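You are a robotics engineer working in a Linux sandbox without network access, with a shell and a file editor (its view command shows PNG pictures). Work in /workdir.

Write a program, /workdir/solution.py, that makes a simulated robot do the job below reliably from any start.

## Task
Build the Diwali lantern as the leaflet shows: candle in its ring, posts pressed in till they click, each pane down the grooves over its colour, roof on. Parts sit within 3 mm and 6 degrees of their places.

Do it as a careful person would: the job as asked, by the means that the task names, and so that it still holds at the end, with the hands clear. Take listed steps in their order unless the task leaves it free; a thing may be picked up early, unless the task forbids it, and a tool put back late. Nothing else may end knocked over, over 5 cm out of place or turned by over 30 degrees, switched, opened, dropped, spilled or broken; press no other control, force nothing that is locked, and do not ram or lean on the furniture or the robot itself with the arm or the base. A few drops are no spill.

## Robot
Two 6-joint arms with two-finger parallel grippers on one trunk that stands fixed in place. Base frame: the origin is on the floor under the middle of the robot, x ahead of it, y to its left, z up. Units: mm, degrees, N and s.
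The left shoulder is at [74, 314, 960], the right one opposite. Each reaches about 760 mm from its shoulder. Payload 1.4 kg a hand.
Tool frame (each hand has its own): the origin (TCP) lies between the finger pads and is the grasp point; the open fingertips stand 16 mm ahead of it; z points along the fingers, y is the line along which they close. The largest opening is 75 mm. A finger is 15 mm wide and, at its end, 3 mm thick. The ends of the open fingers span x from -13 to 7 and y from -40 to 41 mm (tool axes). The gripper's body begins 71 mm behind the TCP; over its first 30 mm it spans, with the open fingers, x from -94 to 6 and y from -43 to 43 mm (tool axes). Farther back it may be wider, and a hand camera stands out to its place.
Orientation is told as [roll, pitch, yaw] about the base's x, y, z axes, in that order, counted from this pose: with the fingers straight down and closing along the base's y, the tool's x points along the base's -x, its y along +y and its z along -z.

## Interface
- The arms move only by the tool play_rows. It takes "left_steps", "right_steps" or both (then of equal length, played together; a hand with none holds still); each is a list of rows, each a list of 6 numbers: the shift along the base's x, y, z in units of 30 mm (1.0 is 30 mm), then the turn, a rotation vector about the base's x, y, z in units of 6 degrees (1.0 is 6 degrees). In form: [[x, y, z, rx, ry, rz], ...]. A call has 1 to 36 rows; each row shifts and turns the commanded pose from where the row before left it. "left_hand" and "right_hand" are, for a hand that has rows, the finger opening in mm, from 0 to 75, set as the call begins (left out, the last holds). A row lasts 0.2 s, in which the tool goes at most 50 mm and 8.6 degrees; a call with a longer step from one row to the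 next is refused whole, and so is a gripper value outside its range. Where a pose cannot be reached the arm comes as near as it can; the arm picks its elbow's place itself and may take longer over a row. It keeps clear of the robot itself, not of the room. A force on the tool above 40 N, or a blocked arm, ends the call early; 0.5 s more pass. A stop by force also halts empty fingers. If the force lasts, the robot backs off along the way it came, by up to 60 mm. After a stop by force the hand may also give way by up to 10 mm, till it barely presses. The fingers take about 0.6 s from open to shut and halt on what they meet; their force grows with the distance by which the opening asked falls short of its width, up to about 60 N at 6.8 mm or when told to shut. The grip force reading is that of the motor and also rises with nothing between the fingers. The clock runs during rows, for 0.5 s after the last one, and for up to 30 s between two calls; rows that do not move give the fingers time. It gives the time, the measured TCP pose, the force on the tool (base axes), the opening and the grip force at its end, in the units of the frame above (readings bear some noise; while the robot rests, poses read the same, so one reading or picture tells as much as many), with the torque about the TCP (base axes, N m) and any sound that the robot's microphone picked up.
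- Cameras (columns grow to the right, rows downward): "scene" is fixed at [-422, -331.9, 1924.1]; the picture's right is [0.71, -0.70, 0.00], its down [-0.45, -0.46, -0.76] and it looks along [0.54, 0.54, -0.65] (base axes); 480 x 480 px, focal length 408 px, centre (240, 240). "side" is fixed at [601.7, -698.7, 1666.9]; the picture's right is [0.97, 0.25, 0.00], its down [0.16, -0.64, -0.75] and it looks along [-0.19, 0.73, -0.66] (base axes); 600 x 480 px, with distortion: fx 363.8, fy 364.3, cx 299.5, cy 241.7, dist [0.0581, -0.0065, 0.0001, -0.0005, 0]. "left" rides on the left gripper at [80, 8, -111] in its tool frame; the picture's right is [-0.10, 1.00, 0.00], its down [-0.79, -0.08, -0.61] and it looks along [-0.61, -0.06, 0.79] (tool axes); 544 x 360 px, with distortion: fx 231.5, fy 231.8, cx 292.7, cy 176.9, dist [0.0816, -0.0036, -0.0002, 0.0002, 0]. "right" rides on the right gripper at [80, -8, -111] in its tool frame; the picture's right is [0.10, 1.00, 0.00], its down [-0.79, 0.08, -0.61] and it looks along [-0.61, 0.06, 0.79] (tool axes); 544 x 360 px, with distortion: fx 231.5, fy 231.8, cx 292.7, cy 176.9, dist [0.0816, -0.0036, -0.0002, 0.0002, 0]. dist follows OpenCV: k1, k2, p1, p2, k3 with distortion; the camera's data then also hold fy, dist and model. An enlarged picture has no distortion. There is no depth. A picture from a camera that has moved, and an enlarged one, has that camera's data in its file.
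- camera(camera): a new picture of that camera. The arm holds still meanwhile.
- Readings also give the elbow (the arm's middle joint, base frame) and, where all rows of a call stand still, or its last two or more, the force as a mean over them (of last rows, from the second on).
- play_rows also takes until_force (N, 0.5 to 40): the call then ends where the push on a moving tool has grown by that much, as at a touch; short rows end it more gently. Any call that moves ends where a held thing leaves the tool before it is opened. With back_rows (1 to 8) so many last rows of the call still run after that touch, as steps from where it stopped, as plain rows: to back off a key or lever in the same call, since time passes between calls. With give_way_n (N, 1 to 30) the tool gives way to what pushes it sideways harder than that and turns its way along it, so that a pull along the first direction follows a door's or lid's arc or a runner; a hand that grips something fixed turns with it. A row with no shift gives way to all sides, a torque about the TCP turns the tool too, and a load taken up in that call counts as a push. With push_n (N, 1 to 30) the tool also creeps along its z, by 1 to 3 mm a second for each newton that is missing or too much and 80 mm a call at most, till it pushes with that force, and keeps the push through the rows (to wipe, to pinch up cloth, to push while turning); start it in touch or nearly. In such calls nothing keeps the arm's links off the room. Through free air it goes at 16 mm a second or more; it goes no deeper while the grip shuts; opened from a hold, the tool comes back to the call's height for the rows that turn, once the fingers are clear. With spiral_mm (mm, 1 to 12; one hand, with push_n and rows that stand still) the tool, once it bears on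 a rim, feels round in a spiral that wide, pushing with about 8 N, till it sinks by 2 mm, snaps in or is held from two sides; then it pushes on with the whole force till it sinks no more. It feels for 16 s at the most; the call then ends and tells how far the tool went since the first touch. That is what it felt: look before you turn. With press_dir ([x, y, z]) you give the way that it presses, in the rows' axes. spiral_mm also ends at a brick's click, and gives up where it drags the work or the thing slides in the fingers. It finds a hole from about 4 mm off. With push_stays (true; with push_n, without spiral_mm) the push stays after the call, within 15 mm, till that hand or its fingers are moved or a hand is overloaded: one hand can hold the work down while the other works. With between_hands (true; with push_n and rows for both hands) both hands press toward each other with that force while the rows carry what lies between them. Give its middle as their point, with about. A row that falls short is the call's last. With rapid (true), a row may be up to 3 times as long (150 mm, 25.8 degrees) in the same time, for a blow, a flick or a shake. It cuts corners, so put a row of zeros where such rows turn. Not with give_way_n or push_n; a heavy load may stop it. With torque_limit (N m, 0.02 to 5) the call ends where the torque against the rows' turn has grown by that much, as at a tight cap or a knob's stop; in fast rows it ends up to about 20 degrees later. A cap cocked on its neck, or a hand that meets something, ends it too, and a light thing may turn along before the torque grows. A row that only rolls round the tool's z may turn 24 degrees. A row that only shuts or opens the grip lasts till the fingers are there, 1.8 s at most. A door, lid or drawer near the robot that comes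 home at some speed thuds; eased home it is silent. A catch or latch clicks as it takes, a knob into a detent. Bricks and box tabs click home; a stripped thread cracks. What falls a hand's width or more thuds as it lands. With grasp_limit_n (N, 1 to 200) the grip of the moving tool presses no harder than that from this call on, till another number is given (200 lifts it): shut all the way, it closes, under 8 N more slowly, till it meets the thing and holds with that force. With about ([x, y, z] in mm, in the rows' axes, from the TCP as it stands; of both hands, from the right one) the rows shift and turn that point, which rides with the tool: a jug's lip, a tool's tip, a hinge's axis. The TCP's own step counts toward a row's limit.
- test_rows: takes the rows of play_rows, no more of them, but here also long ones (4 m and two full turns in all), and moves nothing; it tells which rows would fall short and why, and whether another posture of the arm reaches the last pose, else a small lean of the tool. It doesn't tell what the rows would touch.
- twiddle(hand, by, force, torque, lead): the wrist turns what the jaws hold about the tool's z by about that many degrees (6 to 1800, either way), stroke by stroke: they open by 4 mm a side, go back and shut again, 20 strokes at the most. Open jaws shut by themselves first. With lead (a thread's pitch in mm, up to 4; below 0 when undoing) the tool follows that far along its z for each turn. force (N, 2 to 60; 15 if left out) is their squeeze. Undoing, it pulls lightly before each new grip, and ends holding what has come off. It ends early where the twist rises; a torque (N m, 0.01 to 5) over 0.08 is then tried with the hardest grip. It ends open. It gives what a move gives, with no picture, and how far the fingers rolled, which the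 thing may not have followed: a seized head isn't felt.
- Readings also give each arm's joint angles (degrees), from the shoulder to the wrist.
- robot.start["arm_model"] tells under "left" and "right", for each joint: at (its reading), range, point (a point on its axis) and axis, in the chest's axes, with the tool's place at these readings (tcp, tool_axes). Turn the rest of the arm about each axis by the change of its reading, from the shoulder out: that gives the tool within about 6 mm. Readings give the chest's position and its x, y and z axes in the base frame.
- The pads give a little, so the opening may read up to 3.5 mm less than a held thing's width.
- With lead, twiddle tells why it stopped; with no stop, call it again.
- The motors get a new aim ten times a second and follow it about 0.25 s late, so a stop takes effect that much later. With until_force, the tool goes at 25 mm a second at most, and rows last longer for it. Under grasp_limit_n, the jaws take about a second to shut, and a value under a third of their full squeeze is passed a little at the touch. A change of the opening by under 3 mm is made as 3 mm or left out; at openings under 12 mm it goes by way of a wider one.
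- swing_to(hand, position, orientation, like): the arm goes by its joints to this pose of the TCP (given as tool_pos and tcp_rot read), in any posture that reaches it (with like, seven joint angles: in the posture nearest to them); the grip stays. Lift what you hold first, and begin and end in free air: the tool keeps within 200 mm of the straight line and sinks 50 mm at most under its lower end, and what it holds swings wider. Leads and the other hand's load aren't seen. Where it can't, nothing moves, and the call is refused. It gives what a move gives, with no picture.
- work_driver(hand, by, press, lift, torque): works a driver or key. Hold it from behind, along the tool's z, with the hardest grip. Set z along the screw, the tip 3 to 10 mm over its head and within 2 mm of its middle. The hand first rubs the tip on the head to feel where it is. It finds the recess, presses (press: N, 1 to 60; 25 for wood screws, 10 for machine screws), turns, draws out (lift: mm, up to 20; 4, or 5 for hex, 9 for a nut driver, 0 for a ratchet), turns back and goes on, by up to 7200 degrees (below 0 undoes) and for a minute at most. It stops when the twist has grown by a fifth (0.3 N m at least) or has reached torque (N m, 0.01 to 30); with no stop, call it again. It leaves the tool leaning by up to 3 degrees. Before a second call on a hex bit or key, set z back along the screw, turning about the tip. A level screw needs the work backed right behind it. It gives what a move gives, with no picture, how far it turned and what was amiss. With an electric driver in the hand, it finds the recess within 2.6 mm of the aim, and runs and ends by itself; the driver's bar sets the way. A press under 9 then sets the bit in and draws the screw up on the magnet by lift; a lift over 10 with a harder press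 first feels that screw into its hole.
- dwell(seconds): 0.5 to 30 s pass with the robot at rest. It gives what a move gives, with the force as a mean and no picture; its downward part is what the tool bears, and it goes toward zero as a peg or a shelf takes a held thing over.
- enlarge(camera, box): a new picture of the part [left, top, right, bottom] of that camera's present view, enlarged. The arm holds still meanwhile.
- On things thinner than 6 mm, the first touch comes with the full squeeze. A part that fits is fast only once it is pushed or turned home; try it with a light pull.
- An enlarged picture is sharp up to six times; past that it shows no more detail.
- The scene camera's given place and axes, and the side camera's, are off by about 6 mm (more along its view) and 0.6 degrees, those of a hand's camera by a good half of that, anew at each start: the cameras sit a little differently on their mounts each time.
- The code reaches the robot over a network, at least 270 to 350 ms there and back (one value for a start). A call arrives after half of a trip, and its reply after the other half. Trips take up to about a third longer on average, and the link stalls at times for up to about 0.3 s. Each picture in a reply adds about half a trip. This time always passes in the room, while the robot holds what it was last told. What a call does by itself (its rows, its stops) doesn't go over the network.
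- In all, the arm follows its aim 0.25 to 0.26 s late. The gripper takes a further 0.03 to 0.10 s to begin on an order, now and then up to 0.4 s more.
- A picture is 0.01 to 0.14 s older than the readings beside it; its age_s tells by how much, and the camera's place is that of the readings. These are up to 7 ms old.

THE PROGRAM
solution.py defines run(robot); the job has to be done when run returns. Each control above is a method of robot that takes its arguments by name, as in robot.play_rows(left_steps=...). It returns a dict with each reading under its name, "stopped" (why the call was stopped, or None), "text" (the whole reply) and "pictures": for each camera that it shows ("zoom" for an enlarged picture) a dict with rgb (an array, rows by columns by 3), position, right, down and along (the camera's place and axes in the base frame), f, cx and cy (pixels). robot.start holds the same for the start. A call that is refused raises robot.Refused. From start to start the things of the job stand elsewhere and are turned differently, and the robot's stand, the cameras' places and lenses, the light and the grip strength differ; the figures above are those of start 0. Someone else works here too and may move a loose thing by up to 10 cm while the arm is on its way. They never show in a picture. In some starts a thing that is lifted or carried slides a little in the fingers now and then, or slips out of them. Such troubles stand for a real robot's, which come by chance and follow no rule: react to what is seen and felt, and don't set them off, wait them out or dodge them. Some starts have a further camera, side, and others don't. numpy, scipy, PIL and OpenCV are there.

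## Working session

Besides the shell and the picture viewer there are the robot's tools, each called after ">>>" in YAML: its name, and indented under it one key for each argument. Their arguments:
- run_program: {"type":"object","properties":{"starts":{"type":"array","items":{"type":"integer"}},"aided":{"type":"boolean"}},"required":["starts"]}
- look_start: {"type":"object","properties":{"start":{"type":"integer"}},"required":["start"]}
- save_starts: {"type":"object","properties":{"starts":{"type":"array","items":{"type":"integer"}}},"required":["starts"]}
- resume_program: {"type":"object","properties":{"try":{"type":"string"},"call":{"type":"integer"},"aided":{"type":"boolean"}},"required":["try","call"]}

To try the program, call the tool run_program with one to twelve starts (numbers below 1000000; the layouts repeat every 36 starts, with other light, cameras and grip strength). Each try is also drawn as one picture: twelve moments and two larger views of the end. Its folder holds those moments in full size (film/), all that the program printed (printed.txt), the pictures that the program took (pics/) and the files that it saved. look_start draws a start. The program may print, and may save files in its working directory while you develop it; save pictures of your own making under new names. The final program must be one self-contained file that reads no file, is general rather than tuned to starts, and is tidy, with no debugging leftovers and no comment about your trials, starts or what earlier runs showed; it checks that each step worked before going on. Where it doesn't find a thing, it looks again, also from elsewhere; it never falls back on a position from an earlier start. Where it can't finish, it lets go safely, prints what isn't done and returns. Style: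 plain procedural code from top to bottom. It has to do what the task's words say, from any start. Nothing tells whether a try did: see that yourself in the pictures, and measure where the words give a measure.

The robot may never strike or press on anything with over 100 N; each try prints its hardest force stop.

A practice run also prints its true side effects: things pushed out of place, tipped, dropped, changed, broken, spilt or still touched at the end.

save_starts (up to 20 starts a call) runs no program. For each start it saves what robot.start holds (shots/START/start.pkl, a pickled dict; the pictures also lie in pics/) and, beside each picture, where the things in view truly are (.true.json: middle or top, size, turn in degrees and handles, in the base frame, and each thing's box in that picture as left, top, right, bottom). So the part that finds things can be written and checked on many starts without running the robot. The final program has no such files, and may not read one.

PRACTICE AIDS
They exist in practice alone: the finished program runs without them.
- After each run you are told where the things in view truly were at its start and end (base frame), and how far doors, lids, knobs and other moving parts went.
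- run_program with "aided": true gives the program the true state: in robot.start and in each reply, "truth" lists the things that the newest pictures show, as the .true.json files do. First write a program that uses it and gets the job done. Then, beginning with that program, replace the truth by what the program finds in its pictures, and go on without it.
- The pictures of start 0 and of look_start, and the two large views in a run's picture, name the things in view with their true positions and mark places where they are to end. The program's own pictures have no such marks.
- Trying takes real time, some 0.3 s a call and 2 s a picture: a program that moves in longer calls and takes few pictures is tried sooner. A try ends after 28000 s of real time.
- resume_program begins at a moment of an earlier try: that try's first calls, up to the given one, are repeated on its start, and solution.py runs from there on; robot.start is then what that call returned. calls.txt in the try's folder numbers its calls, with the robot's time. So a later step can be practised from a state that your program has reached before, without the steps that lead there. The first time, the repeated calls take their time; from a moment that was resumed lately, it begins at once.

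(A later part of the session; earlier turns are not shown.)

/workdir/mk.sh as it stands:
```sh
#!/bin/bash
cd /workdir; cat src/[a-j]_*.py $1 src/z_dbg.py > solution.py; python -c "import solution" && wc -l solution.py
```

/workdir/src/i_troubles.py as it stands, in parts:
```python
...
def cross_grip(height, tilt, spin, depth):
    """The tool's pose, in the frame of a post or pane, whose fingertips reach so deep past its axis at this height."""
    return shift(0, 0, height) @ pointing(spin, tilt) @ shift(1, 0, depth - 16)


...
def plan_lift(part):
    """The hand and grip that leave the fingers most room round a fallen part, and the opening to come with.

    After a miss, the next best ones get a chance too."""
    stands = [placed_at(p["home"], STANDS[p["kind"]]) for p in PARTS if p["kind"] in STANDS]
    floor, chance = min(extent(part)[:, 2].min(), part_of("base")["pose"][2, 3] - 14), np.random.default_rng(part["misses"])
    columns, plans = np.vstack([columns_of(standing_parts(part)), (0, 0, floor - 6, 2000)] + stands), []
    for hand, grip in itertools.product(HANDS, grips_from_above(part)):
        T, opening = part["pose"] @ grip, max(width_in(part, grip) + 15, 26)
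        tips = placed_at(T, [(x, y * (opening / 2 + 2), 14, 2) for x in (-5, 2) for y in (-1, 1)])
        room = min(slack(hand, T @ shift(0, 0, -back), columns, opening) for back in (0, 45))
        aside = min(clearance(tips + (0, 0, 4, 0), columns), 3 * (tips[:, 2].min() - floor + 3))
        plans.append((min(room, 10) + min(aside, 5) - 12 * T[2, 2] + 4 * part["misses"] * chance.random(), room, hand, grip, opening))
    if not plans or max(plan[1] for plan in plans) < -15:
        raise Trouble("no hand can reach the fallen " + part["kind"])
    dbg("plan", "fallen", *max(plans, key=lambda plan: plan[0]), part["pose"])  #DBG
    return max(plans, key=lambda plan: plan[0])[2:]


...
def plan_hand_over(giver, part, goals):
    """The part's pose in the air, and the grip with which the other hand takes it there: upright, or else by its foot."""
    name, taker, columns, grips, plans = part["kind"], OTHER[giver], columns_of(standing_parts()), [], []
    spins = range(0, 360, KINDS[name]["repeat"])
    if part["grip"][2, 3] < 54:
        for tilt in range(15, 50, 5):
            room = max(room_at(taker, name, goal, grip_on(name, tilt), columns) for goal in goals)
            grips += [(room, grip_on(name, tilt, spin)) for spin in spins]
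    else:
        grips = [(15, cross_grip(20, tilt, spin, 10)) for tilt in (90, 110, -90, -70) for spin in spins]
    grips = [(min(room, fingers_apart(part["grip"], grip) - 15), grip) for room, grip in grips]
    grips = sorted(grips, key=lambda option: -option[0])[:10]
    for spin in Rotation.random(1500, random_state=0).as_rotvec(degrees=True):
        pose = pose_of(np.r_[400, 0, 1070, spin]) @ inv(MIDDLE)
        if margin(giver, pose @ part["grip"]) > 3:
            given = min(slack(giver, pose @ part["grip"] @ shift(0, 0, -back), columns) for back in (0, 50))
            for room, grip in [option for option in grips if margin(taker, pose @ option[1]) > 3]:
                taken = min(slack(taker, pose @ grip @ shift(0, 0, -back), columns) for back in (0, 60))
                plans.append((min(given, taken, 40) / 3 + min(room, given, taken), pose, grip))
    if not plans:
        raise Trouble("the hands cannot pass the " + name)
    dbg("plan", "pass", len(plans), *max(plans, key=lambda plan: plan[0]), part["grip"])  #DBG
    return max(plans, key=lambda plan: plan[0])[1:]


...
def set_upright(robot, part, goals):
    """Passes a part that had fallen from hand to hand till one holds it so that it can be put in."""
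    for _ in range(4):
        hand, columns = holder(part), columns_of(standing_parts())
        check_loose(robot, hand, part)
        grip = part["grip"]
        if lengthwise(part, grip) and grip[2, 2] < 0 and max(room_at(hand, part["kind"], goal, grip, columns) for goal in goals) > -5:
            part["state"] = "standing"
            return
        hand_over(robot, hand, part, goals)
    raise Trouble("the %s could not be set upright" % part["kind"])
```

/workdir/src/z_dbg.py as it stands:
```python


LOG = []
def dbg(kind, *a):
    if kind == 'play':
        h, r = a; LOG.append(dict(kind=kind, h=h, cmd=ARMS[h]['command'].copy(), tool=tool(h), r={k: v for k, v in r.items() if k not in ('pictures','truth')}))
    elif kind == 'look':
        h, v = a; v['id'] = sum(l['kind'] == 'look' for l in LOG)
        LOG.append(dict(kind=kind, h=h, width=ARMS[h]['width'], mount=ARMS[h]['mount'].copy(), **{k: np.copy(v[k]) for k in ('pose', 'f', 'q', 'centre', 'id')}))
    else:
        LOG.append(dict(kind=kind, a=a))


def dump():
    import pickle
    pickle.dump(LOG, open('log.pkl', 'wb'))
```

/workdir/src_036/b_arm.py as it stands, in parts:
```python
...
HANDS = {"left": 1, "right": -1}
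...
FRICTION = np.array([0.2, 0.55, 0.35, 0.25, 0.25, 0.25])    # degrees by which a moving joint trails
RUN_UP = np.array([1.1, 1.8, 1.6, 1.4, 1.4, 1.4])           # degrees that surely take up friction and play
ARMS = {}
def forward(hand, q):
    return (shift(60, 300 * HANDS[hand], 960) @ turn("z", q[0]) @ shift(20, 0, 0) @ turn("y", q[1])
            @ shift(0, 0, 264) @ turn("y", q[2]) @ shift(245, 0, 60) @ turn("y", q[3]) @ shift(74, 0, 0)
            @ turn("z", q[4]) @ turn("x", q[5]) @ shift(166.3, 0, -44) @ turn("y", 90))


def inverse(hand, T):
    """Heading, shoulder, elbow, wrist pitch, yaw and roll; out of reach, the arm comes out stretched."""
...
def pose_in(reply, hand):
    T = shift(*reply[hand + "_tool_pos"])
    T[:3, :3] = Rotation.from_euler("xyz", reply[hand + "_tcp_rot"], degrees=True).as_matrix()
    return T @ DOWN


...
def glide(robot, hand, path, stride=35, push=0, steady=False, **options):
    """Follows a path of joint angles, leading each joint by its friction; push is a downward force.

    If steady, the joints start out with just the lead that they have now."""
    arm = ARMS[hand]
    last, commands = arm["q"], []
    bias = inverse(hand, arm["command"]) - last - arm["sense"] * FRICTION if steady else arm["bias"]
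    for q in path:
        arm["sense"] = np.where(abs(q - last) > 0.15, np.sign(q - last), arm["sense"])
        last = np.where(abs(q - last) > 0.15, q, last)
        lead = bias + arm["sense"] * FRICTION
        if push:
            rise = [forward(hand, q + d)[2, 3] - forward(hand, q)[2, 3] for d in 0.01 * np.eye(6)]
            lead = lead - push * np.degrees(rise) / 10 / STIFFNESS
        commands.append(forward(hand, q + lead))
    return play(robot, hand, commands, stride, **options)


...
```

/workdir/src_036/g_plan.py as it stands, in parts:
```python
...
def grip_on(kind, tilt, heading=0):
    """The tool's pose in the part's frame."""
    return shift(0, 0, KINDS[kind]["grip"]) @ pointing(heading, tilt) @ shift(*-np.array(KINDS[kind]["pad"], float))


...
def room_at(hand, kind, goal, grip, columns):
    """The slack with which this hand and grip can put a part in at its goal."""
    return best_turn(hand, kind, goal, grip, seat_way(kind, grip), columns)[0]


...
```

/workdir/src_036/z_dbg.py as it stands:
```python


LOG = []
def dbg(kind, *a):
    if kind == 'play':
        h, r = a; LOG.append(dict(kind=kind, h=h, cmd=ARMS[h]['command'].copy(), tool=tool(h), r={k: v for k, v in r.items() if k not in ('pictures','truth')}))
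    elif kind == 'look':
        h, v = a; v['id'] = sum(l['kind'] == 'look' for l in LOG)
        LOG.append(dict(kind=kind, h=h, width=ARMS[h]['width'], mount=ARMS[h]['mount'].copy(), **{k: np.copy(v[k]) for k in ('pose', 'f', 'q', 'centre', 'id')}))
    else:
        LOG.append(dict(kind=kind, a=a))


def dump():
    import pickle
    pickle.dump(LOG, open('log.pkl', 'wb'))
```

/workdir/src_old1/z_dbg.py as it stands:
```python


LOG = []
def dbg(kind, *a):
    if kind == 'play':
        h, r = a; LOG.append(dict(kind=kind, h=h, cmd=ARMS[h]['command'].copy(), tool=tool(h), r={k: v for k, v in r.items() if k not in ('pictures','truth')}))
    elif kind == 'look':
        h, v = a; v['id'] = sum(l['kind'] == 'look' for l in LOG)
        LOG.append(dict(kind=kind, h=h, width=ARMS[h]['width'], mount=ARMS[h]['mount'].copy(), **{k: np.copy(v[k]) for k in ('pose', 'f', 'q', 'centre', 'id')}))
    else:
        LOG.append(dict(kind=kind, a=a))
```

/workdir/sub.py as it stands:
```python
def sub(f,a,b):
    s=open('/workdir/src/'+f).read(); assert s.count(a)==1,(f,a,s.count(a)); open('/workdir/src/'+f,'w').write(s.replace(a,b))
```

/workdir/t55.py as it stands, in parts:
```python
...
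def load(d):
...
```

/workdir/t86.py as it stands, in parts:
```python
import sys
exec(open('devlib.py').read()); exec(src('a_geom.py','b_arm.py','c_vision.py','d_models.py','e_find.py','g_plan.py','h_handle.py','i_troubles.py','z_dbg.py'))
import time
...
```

```bash
cd /workdir; cp -r src src_038; python - <<'E'
from sub import sub
sub('b_arm.py','''RUN_UP = np.array''','''LIMITS = np.array([145, 115, 85, 87, 87, 117])
RUN_UP = np.array''')
sub('b_arm.py','commands.append(forward(hand, q + lead))','commands.append(forward(hand, np.clip(q + lead, -LIMITS, LIMITS)))')
sub('i_troubles.py','''        plans.append((min(room, 10) + min(aside, 5) - 12 * T[2, 2] + 4 * part["misses"] * chance.random(), room, hand, grip, opening))
    if not plans or max(plan[1] for plan in plans) < -15:
''','''        if room > -12:
            plans.append((min(room, 10) + min(aside, 5) - 12 * T[2, 2] + 4 * part["misses"] * chance.random(), hand, grip, opening))
    if not plans:
''')
sub('i_troubles.py','''    return max(plans, key=lambda plan: plan[0])[2:]
''','''    return max(plans, key=lambda plan: plan[0])[1:]
''')
sub('i_troubles.py','''    if part["grip"][2, 3] < 54:
        for tilt in range(15, 50, 5):
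            room = max(room_at(taker, name, goal, grip_on(name, tilt), columns) for goal in goals)
            grips += [(room, grip_on(name, tilt, spin)) for spin in spins]
    else:
        grips = [(15, cross_grip(20, tilt, spin, 10)) for tilt in (90, 110, -90, -70) for spin in spins]
''','''    if part["grip"][2, 3] < 54:
        for tilt in range(15, 50, 5):
            room = max(room_at(taker, name, goal, grip_on(name, tilt), columns) for goal in goals)
            grips += [(room, grip_on(name, tilt, spin)) for spin in spins]
        grips += [(-10, cross_grip(87, tilt, spin, 10)) for tilt in (90, 70, -90, -110) for spin in spins if name == "pane"]
    else:
        grips = [(15, cross_grip(20, tilt, spin, 10)) for tilt in (90, 110, -90, -70) for spin in spins]
''')
sub('i_troubles.py','for goal in goals) > -5:','for goal in goals) > -15:')
sub('i_troubles.py','takes it there: upright, or else by its foot.','takes it there: upright, or else by its free end.')
E
python - <<'E'
import pickle,numpy as np
exec(open('/workdir/src/a_geom.py').read()); exec(open('/workdir/src/b_arm.py').read())
s=pickle.load(open('/workdir/shots/0/start.pkl','rb'))
for h in HANDS: print(inverse(h,pose_in(s,h)), s[h+'_joint angles'] if h+'_joint angles' in s else [k for k in s if 'joint' in k])
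E
python show.py 037_start8 plan,retry | tail -40
```

```text
[43.70453321  4.07354423 12.09445185 73.63372605  0.5006854  43.40627222] [-43.7, 4.0, 0.0, 102.2, 73.5, 90.5, -43.4]
[-23.38200082   6.59066273   9.77168837  73.97918453  -0.47260319
 -23.18190124] [-23.4, 6.6, 0.0, 99.8, 74.0, 90.5, -23.2]
590 plan fallen 6.45 -2.00 left P(10.9 0.0 10.1 y0.0 l75.0) 71.70 P(384.6 -9.5 824.2 y89.1 l118.9)
599 retry the fingers missed the fallen pane
703 plan fallen 16.65 -2.00 right P(-0.0 18.5 97.9 y-90.0 l135.0) 26 P(481.4 26.2 772.8 y-84.9 l57.4)
711 plan pass 92 27.80 P(372.0 -42.1 1051.1 y-30.2 l69.5) P(-6.2 0.0 87.4 y180.0 l145.0) P(0.2 -25.6 11.7 y89.6 l47.5)
739 plan pane 14.41 right 45 0
749 play right t1439 [ 556.  -112.7  966. ] F [ 0.5  0.1 -0.5] w 75.1 None ['heard: thud']
749 retry let fall
774 plan fallen 26.61 10.99 right P(-0.0 -21.1 93.6 y-90.0 l105.0) 26 P(562.7 30.4 785.9 y-179.8 l89.7)
783 plan pass 23 24.86 P(412.4 -38.4 1034.2 y-172.5 l48.4) P(6.2 -0.0 87.4 y-0.0 l145.0) P(-0.5 19.5 12.4 y91.8 l77.3)
814 plan pane 14.85 right 35 0
824 play right t1586 [ 592.9 -160.8  972. ] F [-1.1 -0.8 -1.7] w 75.1 None ['heard: thud']
824 retry let fall
849 plan fallen 21.84 6.47 right P(4.7 0.0 87.9 y180.0 l120.0) 71.70 P(702.7 -156.9 769.9 y113.5 l90.2)
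857 plan pass 126 -41.08 P(389.2 -52.1 1060.8 y-170.9 l80.2) P(7.1 -0.0 86.2 y-0.0 l135.0) P(3.9 -0.1 19.3 y-178.4 l59.1)
869 plan pass 108 27.04 P(444.4 14.0 1042.6 y114.2 l59.5) P(-5.3 0.0 23.0 y-0.0 l110.0) P(5.2 0.1 84.5 y0.4 l135.1)
881 plan pass 112 -42.67 P(444.4 14.0 1042.6 y114.2 l59.5) P(7.1 -0.0 86.2 y-0.0 l135.0) P(-4.1 0.0 21.8 y0.9 l109.7)
893 plan pass 109 27.04 P(444.4 14.0 1042.6 y114.2 l59.5) P(-5.3 0.0 23.0 y-0.0 l110.0) P(6.6 0.1 85.9 y0.6 l135.2)
904 retry the pane could not be set upright
909 plan pass 112 -42.67 P(444.4 14.0 1042.6 y114.2 l59.5) P(7.1 -0.0 86.2 y-0.0 l135.0) P(-3.9 0.1 22.1 y1.0 l110.1)
921 plan pass 109 27.04 P(444.4 14.0 1042.6 y114.2 l59.5) P(-5.3 0.0 23.0 y-0.0 l110.0) P(6.5 0.1 84.6 y0.8 l135.2)
933 plan pass 112 -42.67 P(444.4 14.0 1042.6 y114.2 l59.5) P(7.1 -0.0 86.2 y-0.0 l135.0) P(-3.8 0.1 20.6 y0.6 l110.0)
945 plan pass 109 27.04 P(444.4 14.0 1042.6 y114.2 l59.5) P(-5.3 0.0 23.0 y-0.0 l110.0) P(4.7 0.0 85.1 y0.7 l134.9)
956 retry the pane could not be set upright
961 plan pass 112 -42.67 P(444.4 14.0 1042.6 y114.2 l59.5) P(7.1 -0.0 86.2 y-0.0 l135.0) P(-3.8 0.1 20.1 y1.2 l109.9)
973 plan pass 109 27.04 P(444.4 14.0 1042.6 y114.2 l59.5) P(-5.3 0.0 23.0 y-0.0 l110.0) P(6.4 0.0 84.7 y0.2 l135.2)
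985 plan pass 112 -42.67 P(444.4 14.0 1042.6 y114.2 l59.5) P(7.1 -0.0 86.2 y-0.0 l135.0) P(-5.0 0.0 22.2 y0.0 l110.0)
997 plan pass 109 27.04 P(444.4 14.0 1042.6 y114.2 l59.5) P(-5.3 0.0 23.0 y-0.0 l110.0) P(5.7 0.1 85.8 y0.9 l135.0)
1008 retry the pane could not be set upright
1013 plan pass 117 -42.71 P(444.4 14.0 1042.6 y114.2 l59.5) P(7.1 -0.0 86.2 y-0.0 l135.0) P(-4.6 0.1 20.0 y1.7 l109.6)
1025 plan pass 113 27.66 P(418.1 -29.2 1028.4 y70.3 l39.5) P(-6.0 0.0 19.0 y180.0 l90.0) P(5.9 0.0 89.1 y0.5 l137.7)
1037 plan pass 201 -41.08 P(395.5 -31.2 1026.2 y9.6 l35.8) P(-7.1 0.0 86.2 y180.0 l135.0) P(-5.0 -0.0 17.1 y145.5 l90.8)
1040 play left t2132 [ 366.8   50.2 1128.2] F [ 0.6  1.6 -0.8] w 75.1 None ['left hand out of reach, approached as far as the arm can: row 17 (row 17: the arm would meet the other arm; short by 22.0 mm and 2.0 degrees)']
1042 play left t2134 [ 369.2   47.5 1129.9] F [0.1 1.4 0.7] w 75.1 None ['left hand out of reach, approached as far as the arm can: row 1 (row 1: the arm would meet the other arm; short by 8.0 mm and 1.0 degrees)']
1042 retry a move was cut short: out of reach
1047 plan pass 201 -41.08 P(395.5 -31.2 1026.2 y9.6 l35.8) P(-7.1 0.0 86.2 y180.0 l135.0) P(-5.8 -0.2 16.7 y160.0 l91.2)
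1050 play left t2152 [ 363.    41.5 1125.5] F [0.3 1.6 0. ] w 75.1 None ['left hand out of reach, approached as far as the arm can: row 17 (row 17: the arm would meet the other arm; short by 9.0 mm and 1.0 degrees)']
1059 plan pass 84 28.33 P(391.7 -51.0 1054.3 y22.4 l73.1) P(-5.3 0.0 17.0 y0.0 l70.0) P(-8.8 0.2 87.0 y178.3 l144.7)
1071 plan pass 142 -41.08 P(386.6 -52.1 1065.6 y-11.6 l85.3) P(-7.1 0.0 86.2 y180.0 l135.0) P(-1.6 -0.1 17.5 y0.5 l70.0)
1083 plan pass 74 28.33 P(440.3 8.9 1035.1 y-68.0 l49.8) P(5.3 0.0 23.0 y180.0 l110.0) P(-6.8 -0.0 84.8 y-179.9 l134.6)
1095 play right t2269 [ 460.5 -155.4 1006.8] F [-2.2 -0.7 -0.1] w 56.2 None ['right hand out of reach, approached as far as the arm can: row 7 (row 7: joint 4 at its end (1 is at the shoulder); short by 15.0 mm and 3.0 degrees)']
```

```bash
cd /workdir; sed -i "s/^MODE = .*/MODE = {'post': 0.7}/" px3.py; ./mk.sh px3.py
```

```text
1842 solution.py
```

>>> run_program:
  starts: [3,8,19,26]

```text
start 3: the program ran to its end; ended at 1120 s after 571 calls; force stops 0; side effects: kandil post was dropped, not set down; kandil post was dropped, not set down; kandil post was dropped, not set down; kandil post was dropped, not set down; kandil post was dropped, not set down; picture: runs/038_start3/film.png
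truly, at the start (base frame, mm): lantern base middle [320.0, 122.0, 764.0], turned -1.0 degrees; battery candle middle [285.0, 410.0, 784.0], turned 160.0 degrees; pink lantern pane middle [243.0, -88.0, 807.0], turned -90.0 degrees; yellow lantern pane middle [343.0, -88.0, 807.0], turned -90.0 degrees; green lantern pane middle [393.0, -88.0, 807.0], turned -90.0 degrees; pink lantern pane middle [443.0, -88.0, 807.0], turned -90.0 degrees; yellow lantern pane middle [493.0, -88.0, 807.0], turned -90.0 degrees; green lantern pane middle [293.0, -88.0, 807.0], turned -90.0 degrees; lantern roof middle [378.0, -296.0, 790.0], turned -104.0 degrees; lantern post middle [297.0, 247.0, 818.0], turned -90.0 degrees; lantern post middle [367.0, 247.0, 818.0], turned -90.0 degrees; lantern post middle [437.0, 247.0, 818.0], turned -90.0 degrees; lantern post middle [297.0, 307.0, 818.0], turned -90.0 degrees; lantern post middle [367.0, 307.0, 818.0], turned -90.0 degrees; lantern post middle [437.0, 307.0, 818.0], turned -90.0 degrees; cream parts board middle [367.0, 77.0, 759.0], turned -90.0 degrees
truly, at the end (base frame, mm): lantern base middle [342.0, 61.0, 764.0], turned -13.0 degrees; battery candle middle [342.0, 60.0, 798.0], turned 75.0 degrees; pink lantern pane middle [243.0, -88.0, 807.0], turned -90.0 degrees; yellow lantern pane middle [343.0, -88.0, 807.0], turned -90.0 degrees; green lantern pane middle [393.0, -88.0, 807.0], turned -90.0 degrees; pink lantern pane middle [443.0, -88.0, 807.0], turned -90.0 degrees; yellow lantern pane middle [493.0, -88.0, 807.0], turned -90.0 degrees; green lantern pane middle [293.0, -88.0, 807.0], turned -90.0 degrees; lantern roof middle [378.0, -296.0, 790.0], turned -104.0 degrees; lantern post middle [409.0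, 81.0, 818.0], turned -73.0 degrees; lantern post middle [358.0, 129.0, 818.0], turned 167.0 degrees; lantern post middle [291.0, 109.0, 818.0], turned -74.0 degrees; lantern post middle [393.0, 13.0, 818.0], turned -13.0 degrees; lantern post middle [326.0, -7.0, 818.0], turned 166.0 degrees; lantern post middle [275.0, 41.0, 818.0], turned -133.0 degrees; cream parts board middle [368.0, 77.0, 759.0], turned -90.0 degrees
post let fall at [365. 113. 988.]
Trying again: let fall
RECOVERED post
post let fall at [375. 134. 992.]
Trying again: let fall
RECOVERED post
post let fall at [348. 260. 991.]
Trying again: let fall
RECOVERED post
post let fall at [360. 251. 992.]
Trying again: let fall
RECOVERED post
post let fall at [405. 275. 990.]
Trying again: let fall
RECOVERED post
post let fall at [327. 157. 994.]
Trying again: let fall
RECOVERED post

start 8: the program ran to its end; ended at 865 s after 452 calls; force stops 0; side effects: none; picture: runs/038_start8/film.png
truly, at the start (base frame, mm): lantern base middle [491.0, 90.0, 764.0], turned -94.0 degrees; battery candle middle [476.0, 338.0, 784.0], turned -105.0 degrees; pink lantern pane middle [394.0, -147.0, 807.0], turned -90.0 degrees; yellow lantern pane middle [494.0, -147.0, 807.0], turned -90.0 degrees; green lantern pane middle [544.0, -147.0, 807.0], turned -90.0 degrees; pink lantern pane middle [594.0, -147.0, 807.0], turned -90.0 degrees; yellow lantern pane middle [644.0, -147.0, 807.0], turned -90.0 degrees; green lantern pane middle [444.0, -147.0, 807.0], turned -90.0 degrees; lantern roof middle [434.0, -329.0, 790.0], turned 70.0 degrees; lantern post middle [449.0, 188.0, 818.0], turned -90.0 degrees; lantern post middle [519.0, 188.0, 818.0], turned -90.0 degrees; lantern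 post middle [589.0, 188.0, 818.0], turned -90.0 degrees; lantern post middle [449.0, 248.0, 818.0], turned -90.0 degrees; lantern post middle [519.0, 248.0, 818.0], turned -90.0 degrees; lantern post middle [589.0, 248.0, 818.0], turned -90.0 degrees; teacloth middle [545.0, 533.0, 768.0], its own corners [[512.0, 518.0, 745.0], [581.0, 462.0, 746.0], [625.0, 602.0, 746.0], [455.0, 585.0, 746.0]], 29% lying open
truly, at the end (base frame, mm): lantern base middle [439.0, 10.0, 764.0], turned -86.0 degrees; battery candle middle [439.0, 10.0, 798.0], turned -146.0 degrees; pink lantern pane middle [394.0, -147.0, 807.0], turned -90.0 degrees; yellow lantern pane middle [494.0, -147.0, 807.0], turned -90.0 degrees; green lantern pane middle [544.0, -147.0, 807.0], turned -90.0 degrees; pink lantern pane middle [594.0, -147.0, 807.0], turned -90.0 degrees; yellow lantern pane middle [644.0, -147.0, 807.0], turned -90.0 degrees; green lantern pane middle [444.0, -147.0, 807.0], turned -90.0 degrees; lantern roof middle [434.0, -329.0, 790.0], turned 70.0 degrees; lantern post middle [408.0, -53.0, 818.0], turned -86.0 degrees; lantern post middle [469.0, 73.0, 818.0], turned -86.0 degrees; lantern post middle [399.0, 68.0, 818.0], turned 34.0 degrees; lantern post middle [478.0, -48.0, 818.0], turned -26.0 degrees; lantern post middle [509.0, 15.0, 818.0], turned -86.0 degrees; lantern post middle [369.0, 5.0, 818.0], turned -86.0 degrees; cream parts board middle [519.0, 18.0, 759.0], turned -90.0 degrees
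post let fall at [454. 103. 986.]
Trying again: let fall
RECOVERED post
Trying again: a move was cut short: stopped in row 4 (left hand): the held thing left the tool; the commanded pose is now the measured one
post let fall at [534. 252. 987.]
Trying again: let fall
RECOVERED post
post let fall at [496. 165. 989.]
Trying again: let fall
RECOVERED post

start 19: the program ran to its end; ended at 949 s after 507 calls; force stops 0; side effects: kandil post was dropped, not set down; kandil post was dropped, not set down; kandil post was dropped, not set down; kandil post was dropped, not set down; picture: runs/038_start19/film.png
truly, at the start (base frame, mm): lantern base middle [322.0, -16.0, 764.0], turned 11.0 degrees; battery candle middle [351.0, 310.0, 784.0], turned -26.0 degrees; pink lantern pane middle [296.0, -186.0, 807.0], turned -90.0 degrees; yellow lantern pane middle [396.0, -186.0, 807.0], turned -90.0 degrees; green lantern pane middle [446.0, -186.0, 807.0], turned -90.0 degrees; pink lantern pane middle [496.0, -186.0, 807.0], turned -90.0 degrees; yellow lantern pane middle [546.0, -186.0, 807.0], turned -90.0 degrees; green lantern pane middle [346.0, -186.0, 807.0], turned -90.0 degrees; lantern roof middle [434.0, -346.0, 790.0], turned 164.0 degrees; lantern post middle [351.0, 149.0, 818.0], turned -90.0 degrees; lantern post middle [421.0, 149.0, 818.0], turned -90.0 degrees; lantern post middle [491.0, 149.0, 818.0], turned -90.0 degrees; lantern post middle [351.0, 209.0, 818.0], turned -90.0 degrees; lantern post middle [421.0, 209.0, 818.0], turned -90.0 degrees; lantern post middle [491.0, 209.0, 818.0], turned -90.0 degrees; teacloth middle [445.0, 483.0, 768.0], its own corners [[412.0, 468.0, 745.0], [481.0, 412.0, 746.0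], [525.0, 552.0, 746.0], [355.0, 535.0, 746.0]], 29% lying open
truly, at the end (base frame, mm): lantern base middle [336.0, 1.0, 764.0], turned -18.0 degrees; battery candle middle [337.0, 1.0, 798.0], turned -91.0 degrees; pink lantern pane middle [296.0, -186.0, 807.0], turned -90.0 degrees; yellow lantern pane middle [396.0, -186.0, 807.0], turned -90.0 degrees; green lantern pane middle [446.0, -186.0, 807.0], turned -90.0 degrees; pink lantern pane middle [496.0, -186.0, 807.0], turned -90.0 degrees; yellow lantern pane middle [546.0, -186.0, 807.0], turned -90.0 degrees; green lantern pane middle [346.0, -186.0, 807.0], turned -90.0 degrees; lantern roof middle [434.0, -346.0, 790.0], turned 164.0 degrees; lantern post middle [405.0, 16.0, 818.0], turned -138.0 degrees; lantern post middle [358.0, 68.0, 818.0], turned -78.0 degrees; lantern post middle [290.0, 53.0, 818.0], turned -138.0 degrees; lantern post middle [383.0, -51.0, 818.0], turned -18.0 degrees; lantern post middle [315.0, -65.0, 818.0], turned -138.0 degrees; lantern post middle [268.0, -13.0, 818.0], turned 162.0 degrees; cream parts board middle [421.0, -21.0, 759.0], turned -90.0 degrees
post let fall at [367. 210. 990.]
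Trying again: let fall
RECOVERED post
post let fall at [376. 114. 988.]
Trying again: let fall
RECOVERED post
post let fall at [406. 110. 987.]
Trying again: let fall
RECOVERED post
post let fall at [391.  94. 994.]
Trying again: let fall
Trying again: a move was cut short: stopped in row 4 (left hand): the held thing left the tool; the commanded pose is now the measured one
RECOVERED post
post let fall at [503. 143. 993.]
Trying again: let fall
RECOVERED post

start 26: the program ran to its end; ended at 692 s after 410 calls; force stops 0; side effects: kandil post was dropped, not set down; kandil post was dropped, not set down; kandil post was dropped, not set down; picture: runs/038_start26/film.png
truly, at the start (base frame, mm): lantern base middle [520.0, -14.0, 764.0], turned -172.0 degrees; battery candle middle [398.0, 326.0, 784.0], turned 80.0 degrees; pink lantern pane middle [346.0, -186.0, 807.0], turned -90.0 degrees; yellow lantern pane middle [446.0, -186.0, 807.0], turned -90.0 degrees; green lantern pane middle [496.0, -186.0, 807.0], turned -90.0 degrees; pink lantern pane middle [546.0, -186.0, 807.0], turned -90.0 degrees; yellow lantern pane middle [596.0, -186.0, 807.0], turned -90.0 degrees; green lantern pane middle [396.0, -186.0, 807.0], turned -90.0 degrees; lantern roof middle [468.0, -364.0, 790.0], turned -18.0 degrees; lantern post middle [401.0, 149.0, 818.0], turned -90.0 degrees; lantern post middle [471.0, 149.0, 818.0], turned -90.0 degrees; lantern post middle [541.0, 149.0, 818.0], turned -90.0 degrees; lantern post middle [401.0, 209.0, 818.0], turned -90.0 degrees; lantern post middle [471.0, 209.0, 818.0], turned -90.0 degrees; lantern post middle [541.0, 209.0, 818.0], turned -90.0 degrees; teacloth middle [495.0, 483.0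, 768.0], its own corners [[462.0, 468.0, 745.0], [531.0, 412.0, 746.0], [575.0, 552.0, 746.0], [405.0, 535.0, 746.0]], 29% lying open
truly, at the end (base frame, mm): lantern base middle [389.0, 4.0, 764.0], turned 158.0 degrees; battery candle middle [390.0, 4.0, 798.0], turned 41.0 degrees; pink lantern pane middle [346.0, -186.0, 807.0], turned -90.0 degrees; yellow lantern pane middle [446.0, -186.0, 807.0], turned -90.0 degrees; green lantern pane middle [496.0, -186.0, 807.0], turned -90.0 degrees; pink lantern pane middle [546.0, -186.0, 807.0], turned -90.0 degrees; yellow lantern pane middle [596.0, -186.0, 807.0], turned -90.0 degrees; green lantern pane middle [396.0, -186.0, 807.0], turned -90.0 degrees; lantern roof middle [468.0, -364.0, 790.0], turned -18.0 degrees; lantern post middle [459.0, 13.0, 818.0], turned -82.0 degrees; lantern post middle [416.0, 69.0, 818.0], turned -82.0 degrees; lantern post middle [346.0, 59.0, 818.0], turned -83.0 degrees; lantern post middle [433.0, -52.0, 818.0], turned -82.0 degrees; lantern post middle [363.0, -61.0, 818.0], turned -82.0 degrees; lantern post middle [320.0, -6.0, 818.0], turned -83.0 degrees; cream parts board middle [471.0, -21.0, 759.0], turned -90.0 degrees
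post let fall at [427.  33. 990.]
Trying again: let fall
RECOVERED post
post let fall at [448.  94. 988.]
Trying again: let fall
RECOVERED post
post let fall at [513. 154. 994.]
Trying again: let fall
RECOVERED post
```

```bash
cd /workdir; sed -i "s/^MODE = .*/MODE = {'pane': 0.7}/" px3.py; ./mk.sh px3.py
```

```text
1842 solution.py
```

>>> run_program:
  starts: [3,8,19,26,11]

```text
start 3: the program ran to its end; ended at 1617 s after 834 calls; force stops 0; side effects: none; picture: runs/039_start3/film.png
truly, at the start (base frame, mm): lantern base middle [320.0, 122.0, 764.0], turned -1.0 degrees; battery candle middle [285.0, 410.0, 784.0], turned 160.0 degrees; pink lantern pane middle [243.0, -88.0, 807.0], turned -90.0 degrees; yellow lantern pane middle [343.0, -88.0, 807.0], turned -90.0 degrees; green lantern pane middle [393.0, -88.0, 807.0], turned -90.0 degrees; pink lantern pane middle [443.0, -88.0, 807.0], turned -90.0 degrees; yellow lantern pane middle [493.0, -88.0, 807.0], turned -90.0 degrees; green lantern pane middle [293.0, -88.0, 807.0], turned -90.0 degrees; lantern roof middle [378.0, -296.0, 790.0], turned -104.0 degrees; lantern post middle [297.0, 247.0, 818.0], turned -90.0 degrees; lantern post middle [367.0, 247.0, 818.0], turned -90.0 degrees; lantern post middle [437.0, 247.0, 818.0], turned -90.0 degrees; lantern post middle [297.0, 307.0, 818.0], turned -90.0 degrees; lantern post middle [367.0, 307.0, 818.0], turned -90.0 degrees; lantern post middle [437.0, 307.0, 818.0], turned -90.0 degrees; cream parts board middle [367.0, 77.0, 759.0], turned -90.0 degrees
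truly, at the end (base frame, mm): lantern base middle [344.0, 60.0, 764.0], turned -14.0 degrees; battery candle middle [345.0, 61.0, 798.0], turned 75.0 degrees; pink lantern pane middle [386.0, 105.0, 821.0], turned -43.0 degrees; yellow lantern pane middle [361.0, 2.0, 821.0], turned 16.0 degrees; green lantern pane middle [403.0, 47.0, 821.0], turned 77.0 degrees; pink lantern pane middle [302.0, 17.0, 821.0], turned 137.0 degrees; yellow lantern pane middle [374.0, 58.0, 821.0], turned -90.0 degrees; green lantern pane middle [285.0, 75.0, 821.0], turned -104.0 degrees; lantern roof middle [378.0, -296.0, 790.0], turned -104.0 degrees; lantern post middle [411.0, 80.0, 818.0], turned -14.0 degrees; lantern post middle [361.0, 129.0, 818.0], turned -74.0 degrees; lantern post middle [293.0, 109.0, 818.0], turned -74.0 degrees; lantern post middle [395.0, 12.0, 818.0], turned 167.0 degrees; lantern post middle [328.0, -8.0, 818.0], turned 106.0 degrees; lantern post middle [277.0, 41.0, 818.0], turned -74.0 degrees; cream parts board middle [368.0, 77.0, 759.0], turned -90.0 degrees
pane let fall at [275. -17. 986.]
Trying again: let fall
RECOVERED pane
pane let fall at [285.  41. 996.]
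Trying again: let fall
RECOVERED pane
pane let fall at [339. -64. 989.]
Trying again: let fall
RECOVERED pane
pane let fall at [389. -82. 990.]
Trying again: let fall
RECOVERED pane
pane let fall at [412. -59. 988.]
Trying again: let fall
RECOVERED pane
pane let fall at [366.  65. 981.]
Trying again: let fall
FAILED pane the pane was not found again

start 8: the program ran to its end; ended at 1188 s after 643 calls; force stops 1, the hardest at 40 N; side effects: none; picture: runs/039_start8/film.png
truly, at the start (base frame, mm): lantern base middle [491.0, 90.0, 764.0], turned -94.0 degrees; battery candle middle [476.0, 338.0, 784.0], turned -105.0 degrees; pink lantern pane middle [394.0, -147.0, 807.0], turned -90.0 degrees; yellow lantern pane middle [494.0, -147.0, 807.0], turned -90.0 degrees; green lantern pane middle [544.0, -147.0, 807.0], turned -90.0 degrees; pink lantern pane middle [594.0, -147.0, 807.0], turned -90.0 degrees; yellow lantern pane middle [644.0, -147.0, 807.0], turned -90.0 degrees; green lantern pane middle [444.0, -147.0, 807.0], turned -90.0 degrees; lantern roof middle [434.0, -329.0, 790.0], turned 70.0 degrees; lantern post middle [449.0, 188.0, 818.0], turned -90.0 degrees; lantern post middle [519.0, 188.0, 818.0], turned -90.0 degrees; lantern post middle [589.0, 188.0, 818.0], turned -90.0 degrees; lantern post middle [449.0, 248.0, 818.0], turned -90.0 degrees; lantern post middle [519.0, 248.0, 818.0], turned -90.0 degrees; lantern post middle [589.0, 248.0, 818.0], turned -90.0 degrees; teacloth middle [545.0, 533.0, 768.0], its own corners [[512.0, 518.0, 745.0], [581.0, 462.0, 746.0], [625.0, 602.0, 746.0], [455.0, 585.0, 746.0]], 29% lying open
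truly, at the end (base frame, mm): lantern base middle [414.0, -16.0, 764.0], turned -117.0 degrees; battery candle middle [414.0, -17.0, 798.0], turned -178.0 degrees; pink lantern pane middle [382.0, 35.0, 821.0], turned 33.0 degrees; yellow lantern pane middle [353.0, -19.0, 821.0], turned -87.0 degrees; green lantern pane middle [442.0, 37.0, 821.0], turned 153.0 degrees; pink lantern pane middle [571.0, 139.0, 764.0], turned 159.0 degrees; yellow lantern pane middle [644.0, -147.0, 807.0], turned -90.0 degrees; green lantern pane middle [386.0, -70.0, 821.0], turned -27.0 degrees; lantern roof middle [434.0, -329.0, 790.0], turned 70.0 degrees; lantern post middle [476.0, -49.0, 818.0], turned -117.0 degrees; lantern post middle [473.0, 21.0, 818.0], turned -118.0 degrees; lantern post middle [411.0, 54.0, 818.0], turned -118.0 degrees; lantern post middle [417.0, -86.0, 818.0], turned -117.0 degrees; lantern post middle [355.0, -54.0, 818.0], turned -117.0 degrees; lantern post middle [352.0, 16.0, 818.0], turned -118.0 degrees; cream parts board middle [519.0, 18.0, 759.0], turned -90.0 degrees
pane let fall at [368. -45. 981.]
Trying again: let fall
RECOVERED pane
pane let fall at [ 531. -153.  982.]
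Trying again: let fall
RECOVERED pane
pane let fall at [ 558. -120.  979.]
Trying again: let fall
Trying again: the fingers missed the fallen pane
Trying again: the fingers missed the fallen pane
Trying again: the base is not where it was
FAILED pane the base was not found again

start 19: the program ran to its end; ended at 1278 s after 664 calls; force stops 0; side effects: none; picture: runs/039_start19/film.png
truly, at the start (base frame, mm): lantern base middle [322.0, -16.0, 764.0], turned 11.0 degrees; battery candle middle [351.0, 310.0, 784.0], turned -26.0 degrees; pink lantern pane middle [296.0, -186.0, 807.0], turned -90.0 degrees; yellow lantern pane middle [396.0, -186.0, 807.0], turned -90.0 degrees; green lantern pane middle [446.0, -186.0, 807.0], turned -90.0 degrees; pink lantern pane middle [496.0, -186.0, 807.0], turned -90.0 degrees; yellow lantern pane middle [546.0, -186.0, 807.0], turned -90.0 degrees; green lantern pane middle [346.0, -186.0, 807.0], turned -90.0 degrees; lantern roof middle [434.0, -346.0, 790.0], turned 164.0 degrees; lantern post middle [351.0, 149.0, 818.0], turned -90.0 degrees; lantern post middle [421.0, 149.0, 818.0], turned -90.0 degrees; lantern post middle [491.0, 149.0, 818.0], turned -90.0 degrees; lantern post middle [351.0, 209.0, 818.0], turned -90.0 degrees; lantern post middle [421.0, 209.0, 818.0], turned -90.0 degrees; lantern post middle [491.0, 209.0, 818.0], turned -90.0 degrees; teacloth middle [445.0, 483.0, 768.0], its own corners [[412.0, 468.0, 745.0], [481.0, 412.0, 746.0], [525.0, 552.0, 746.0], [355.0, 535.0, 746.0]], 29% lying open
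truly, at the end (base frame, mm): lantern base middle [336.0, 0.0, 764.0], turned -19.0 degrees; battery candle middle [336.0, 1.0, 798.0], turned -89.0 degrees; pink lantern pane middle [290.0, -39.0, 821.0], turned -49.0 degrees; yellow lantern pane middle [346.0, -59.0, 821.0], turned 11.0 degrees; green lantern pane middle [393.0, -20.0, 821.0], turned -109.0 degrees; pink lantern pane middle [452.0, 11.0, 781.0], turned 180.0 degrees; yellow lantern pane middle [546.0, -186.0, 807.0], turned -90.0 degrees; green lantern pane middle [278.0, 20.0, 821.0], turned -109.0 degrees; lantern roof middle [434.0, -346.0, 790.0], turned 164.0 degrees; lantern post middle [404.0, 13.0, 818.0], turned -79.0 degrees; lantern post middle [359.0, 66.0, 818.0], turned -80.0 degrees; lantern post middle [290.0, 53.0, 818.0], turned -80.0 degrees; lantern post middle [381.0, -53.0, 818.0], turned -19.0 degrees; lantern post middle [313.0, -66.0, 818.0], turned -139.0 degrees; lantern post middle [267.0, -13.0, 818.0], turned -140.0 degrees; cream parts board middle [421.0, -21.0, 759.0], turned -90.0 degrees
pane let fall at [ 299. -191.  987.]
Trying again: let fall
RECOVERED pane
pane let fall at [ 337. -146.  984.]
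Trying again: let fall
RECOVERED pane
pane let fall at [ 429. -126.  986.]
Trying again: let fall
Trying again: the fingers missed the fallen pane
RECOVERED pane
pane let fall at [447. -80. 988.]
Trying again: let fall
FAILED pane the pane was not found again

start 26: the program ran to its end; ended at 642 s after 362 calls; force stops 0; side effects: kandil pane pink on the floor; picture: runs/039_start26/film.png
truly, at the start (base frame, mm): lantern base middle [520.0, -14.0, 764.0], turned -172.0 degrees; battery candle middle [398.0, 326.0, 784.0], turned 80.0 degrees; pink lantern pane middle [346.0, -186.0, 807.0], turned -90.0 degrees; yellow lantern pane middle [446.0, -186.0, 807.0], turned -90.0 degrees; green lantern pane middle [496.0, -186.0, 807.0], turned -90.0 degrees; pink lantern pane middle [546.0, -186.0, 807.0], turned -90.0 degrees; yellow lantern pane middle [596.0, -186.0, 807.0], turned -90.0 degrees; green lantern pane middle [396.0, -186.0, 807.0], turned -90.0 degrees; lantern roof middle [468.0, -364.0, 790.0], turned -18.0 degrees; lantern post middle [401.0, 149.0, 818.0], turned -90.0 degrees; lantern post middle [471.0, 149.0, 818.0], turned -90.0 degrees; lantern post middle [541.0, 149.0, 818.0], turned -90.0 degrees; lantern post middle [401.0, 209.0, 818.0], turned -90.0 degrees; lantern post middle [471.0, 209.0, 818.0], turned -90.0 degrees; lantern post middle [541.0, 209.0, 818.0], turned -90.0 degrees; teacloth middle [495.0, 483.0, 768.0], its own corners [[462.0, 468.0, 745.0], [531.0, 412.0, 746.0], [575.0, 552.0, 746.0], [405.0, 535.0, 746.0]], 29% lying open
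truly, at the end (base frame, mm): lantern base middle [387.0, 5.0, 764.0], turned 158.0 degrees; battery candle middle [387.0, 5.0, 798.0], turned 42.0 degrees; pink lantern pane middle [169.0, -175.0, 1.0], turned 4.0 degrees; yellow lantern pane middle [446.0, -186.0, 807.0], turned -90.0 degrees; green lantern pane middle [496.0, -186.0, 807.0], turned -90.0 degrees; pink lantern pane middle [546.0, -186.0, 807.0], turned -90.0 degrees; yellow lantern pane middle [596.0, -186.0, 807.0], turned -90.0 degrees; green lantern pane middle [396.0, -186.0, 807.0], turned -90.0 degrees; lantern roof middle [468.0, -364.0, 790.0], turned -18.0 degrees; lantern post middle [456.0, 16.0, 818.0], turned -82.0 degrees; lantern post middle [413.0, 70.0, 818.0], turned -81.0 degrees; lantern post middle [343.0, 60.0, 818.0], turned -82.0 degrees; lantern post middle [430.0, -49.0, 818.0], turned -82.0 degrees; lantern post middle [361.0, -60.0, 818.0], turned -82.0 degrees; lantern post middle [318.0, -5.0, 818.0], turned -82.0 degrees; teacloth middle [495.0, 483.0, 768.0], its own corners [[462.0, 468.0, 745.0], [531.0, 412.0, 746.0], [575.0, 552.0, 746.0], [405.0, 535.0, 746.0]], 29% lying open
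pane let fall at [ 341. -100.  987.]
Trying again: let fall
FAILED pane the pane was not found again

start 11: the program ran to its end; ended at 1103 s after 556 calls; force stops 3, the hardest at 58 N; side effects: none; picture: runs/039_start11/film.png
truly, at the start (base frame, mm): lantern base middle [511.0, -8.0, 764.0], turned 88.0 degrees; battery candle middle [362.0, 360.0, 784.0], turned -112.0 degrees; pink lantern pane middle [344.0, -149.0, 807.0], turned -90.0 degrees; yellow lantern pane middle [444.0, -149.0, 807.0], turned -90.0 degrees; green lantern pane middle [494.0, -148.0, 807.0], turned -90.0 degrees; pink lantern pane middle [544.0, -148.0, 807.0], turned -90.0 degrees; yellow lantern pane middle [594.0, -148.0, 807.0], turned -90.0 degrees; green lantern pane middle [394.0, -149.0, 807.0], turned -90.0 degrees; lantern roof middle [495.0, -282.0, 790.0], turned 16.0 degrees; lantern post middle [397.0, 186.0, 818.0], turned -90.0 degrees; lantern post middle [467.0, 186.0, 818.0], turned -90.0 degrees; lantern post middle [537.0, 187.0, 818.0], turned -90.0 degrees; lantern post middle [397.0, 246.0, 818.0], turned -90.0 degrees; lantern post middle [467.0, 246.0, 818.0], turned -90.0 degrees; lantern post middle [537.0, 247.0, 818.0], turned -90.0 degrees; teacloth middle [495.0, 533.0, 768.0], its own corners [[462.0, 518.0, 745.0], [531.0, 462.0, 746.0], [575.0, 602.0, 746.0], [405.0, 585.0, 746.0]], 29% lying open
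truly, at the end (base frame, mm): lantern base middle [411.0, -19.0, 764.0], turned 140.0 degrees; battery candle middle [410.0, -19.0, 798.0], turned -125.0 degrees; pink lantern pane middle [353.0, -39.0, 821.0], turned 110.0 degrees; yellow lantern pane middle [445.0, -148.0, 807.0], turned -90.0 degrees; green lantern pane middle [495.0, -148.0, 807.0], turned -90.0 degrees; pink lantern pane middle [545.0, -148.0, 807.0], turned -90.0 degrees; yellow lantern pane middle [595.0, -147.0, 807.0], turned -90.0 degrees; green lantern pane middle [452.0, -39.0, 790.0], turned -164.0 degrees; lantern roof middle [496.0, -282.0, 790.0], turned 16.0 degrees; lantern post middle [456.0, 35.0, 818.0], turned -40.0 degrees; lantern post middle [388.0, 47.0, 818.0], turned -40.0 degrees; lantern post middle [342.0, -6.0, 818.0], turned -41.0 degrees; lantern post middle [480.0, -31.0, 818.0], turned 20.0 degrees; lantern post middle [434.0, -85.0, 818.0], turned -100.0 degrees; lantern post middle [366.0, -72.0, 818.0], turned -41.0 degrees; cream parts board middle [469.0, 17.0, 759.0], turned -90.0 degrees
pane let fall at [324. -58. 989.]
Trying again: let fall
RECOVERED pane
pane let fall at [ 380. -133.  987.]
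Trying again: let fall
Trying again: the fingers missed the fallen pane
Trying again: a move was cut short: stopped in row 14 (left hand): the held thing left the tool; the commanded pose is now the measured one
Trying again: the fingers missed the fallen pane
Trying again: a move was cut short: stopped in row 32 (right hand): the force on the tool passed its limit at 40 N (the readings are from after the stop); the commanded pose is now the measured one
FAILED pane a move was cut short: stopped in row 5 (right hand): the force on the tool passed its limit at 58 N (the readings are from after the stop); the commanded pose is now the measured one
```

```bash
cd /workdir; python show.py 039_start11 plan,retry,meet,locate,place | tail -48
```

```text
425 place pane 0.13 P(414.0 -144.0 808.0 y0.0 l0.0)
427 locate pane 144 P(400.7 -93.0 782.0 y149.8 l75.8) P(399.6 -91.8 789.3 y154.8 l82.2) [0.4]
429 locate pane 145 P(398.7 -96.8 796.2 y160.9 l90.3) P(400.9 -91.8 790.9 y162.6 l89.5) [0.6]
429 plan fallen 11.09 left P(-0.0 21.1 13.4 y90.0 l75.0) 26 P(400.9 -91.8 790.9 y162.6 l89.5)
432 locate pane 146 P(400.9 -91.8 790.9 y162.6 l89.5) P(401.6 -96.3 790.6 y164.5 l93.5) [0.4]
434 play left t850 [ 392.8 -108.2  793.3] F [-0.7 -0.6 -0.1] w 26.0 stopped in row 14 (left hand): the held thing left the tool; the commanded pose is now the measured one []
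434 retry a move was cut short: stopped in row 14 (left hand): the held thing left the tool; the commanded pose is now the measured one
438 plan fallen 11.09 left P(-0.0 21.1 13.4 y90.0 l75.0) 26 P(400.9 -91.8 790.9 y162.6 l89.5)
445 locate pane 147 P(400.9 -91.8 790.9 y162.6 l89.5) P(416.4 -103.8 798.2 y169.9 l90.8) [0.2]
447 meet [  9.7  -6.6  65.1   5.  -13.3  -0.2]
448 play left t881 [405.4 -72.8 885.8] F [-0.2 -0.4  3.5] w 11.7 stopped in row 1 (left hand): the force on the tool passed its limit at 40 N (the readings are from after the stop); the commanded pose is now the measured one []
450 retry the fingers missed the fallen pane
473 place pane 0.34 P(346.2 21.5 798.5 y-55.2 l18.9)
473 place pane 0.31 P(348.3 18.7 778.0 y119.9 l133.6)
473 place pane 0.29 P(371.4 39.0 755.8 y128.8 l54.3)
473 place pane 0.18 P(450.0 12.0 808.0 y90.0 l0.0)
473 place pane 0.17 P(622.0 108.0 808.0 y30.0 l0.0)
473 place pane 0.16 P(350.0 24.0 808.0 y150.0 l0.0)
475 locate pane 156 P(363.8 30.5 758.0 y-57.4 l23.1) P(363.2 40.0 757.4 y-61.4 l27.1) [0.2]
477 locate pane 157 P(364.8 19.3 751.7 y-69.9 l20.4) P(371.2 18.8 753.8 y-81.5 l27.9) [0.2]
479 locate pane 158 P(320.3 -12.2 813.9 y116.0 l130.3) P(311.4 -6.0 813.2 y111.1 l128.5) [0.1]
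481 locate pane 159 P(315.4 -4.1 814.1 y116.9 l130.5) P(307.7 0.3 816.4 y106.9 l129.9) [0.1]
483 locate pane 160 P(399.5 77.4 730.5 y125.6 l57.1) P(401.0 79.3 728.6 y128.6 l56.5) [0.1]
485 locate pane 161 P(398.6 68.7 730.9 y126.6 l61.2) P(402.3 70.9 731.6 y125.9 l61.1) [0.1]
508 place pane 0.33 P(344.2 19.7 788.4 y132.1 l114.5)
508 place pane 0.28 P(348.5 30.1 798.6 y-0.6 l149.9)
508 place pane 0.28 P(360.4 24.3 770.0 y-157.7 l55.2)
508 place pane 0.29 P(410.0 -144.0 808.0 y150.0 l0.0)
508 place pane 0.20 P(414.0 16.0 808.0 y30.0 l0.0)
508 place pane 0.19 P(402.0 -168.0 808.0 y150.0 l0.0)
510 locate pane 172 P(318.4 -21.1 813.2 y129.3 l115.9) P(319.7 -22.8 817.1 y122.2 l116.8) [0.1]
512 locate pane 173 P(314.6 -21.4 809.6 y131.3 l114.8) P(314.3 -12.9 812.8 y123.2 l115.9) [0.3]
514 locate pane 174 P(316.6 33.6 841.0 y4.6 l141.5) P(317.3 26.0 843.9 y12.9 l141.9) [0.4]
516 locate pane 175 P(318.5 40.6 846.8 y-3.8 l145.5) P(317.9 39.5 845.4 y5.4 l146.5) [0.3]
518 locate pane 176 P(388.8 61.1 752.5 y-140.6 l61.0) P(393.0 61.4 751.6 y-140.3 l59.3) [0.2]
520 locate pane 177 P(393.9 41.8 754.5 y-149.0 l63.6) P(393.8 35.7 757.3 y-153.5 l71.2) [0.3]
548 place pane 0.41 P(431.6 -43.0 793.4 y9.1 l101.0)
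548 place pane 0.32 P(430.0 -28.6 788.3 y8.3 l123.8)
548 place pane 0.27 P(354.1 25.7 791.9 y16.0 l42.2)
548 place pane 0.24 P(414.0 -112.0 808.0 y150.0 l0.0)
548 place pane 0.23 P(414.0 -40.0 808.0 y120.0 l0.0)
548 place pane 0.21 P(438.0 -20.0 808.0 y0.0 l0.0)
550 locate pane 190 P(430.9 -98.7 799.0 y3.4 l93.3) P(443.5 -96.6 788.4 y7.5 l88.9) [0.8]
550 plan fallen 14.88 right P(-0.0 -21.0 15.0 y135.0 l90.0) 26 P(443.5 -96.6 788.4 y7.5 l88.9)
551 play right t1093 [404.6 -77.7 874.6] F [ 2.5  1.6 -2.4] w 25.7 stopped in row 32 (right hand): the force on the tool passed its limit at 40 N (the readings are from after the stop); the commanded pose is now the measured one []
551 retry a move was cut short: stopped in row 32 (right hand): the force on the tool passed its limit at 40 N (the readings are from after the stop); the commanded pose is now the measured one
555 plan fallen 14.88 right P(-0.0 -21.0 15.0 y135.0 l90.0) 26 P(443.5 -96.6 788.4 y7.5 l88.9)
556 play right t1103 [407.7 -88.9 894.4] F [ 2.3  0.7 -0.8] w 27.3 stopped in row 5 (right hand): the force on the tool passed its limit at 58 N (the readings are from after the stop); the commanded pose is now the measured one []
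```

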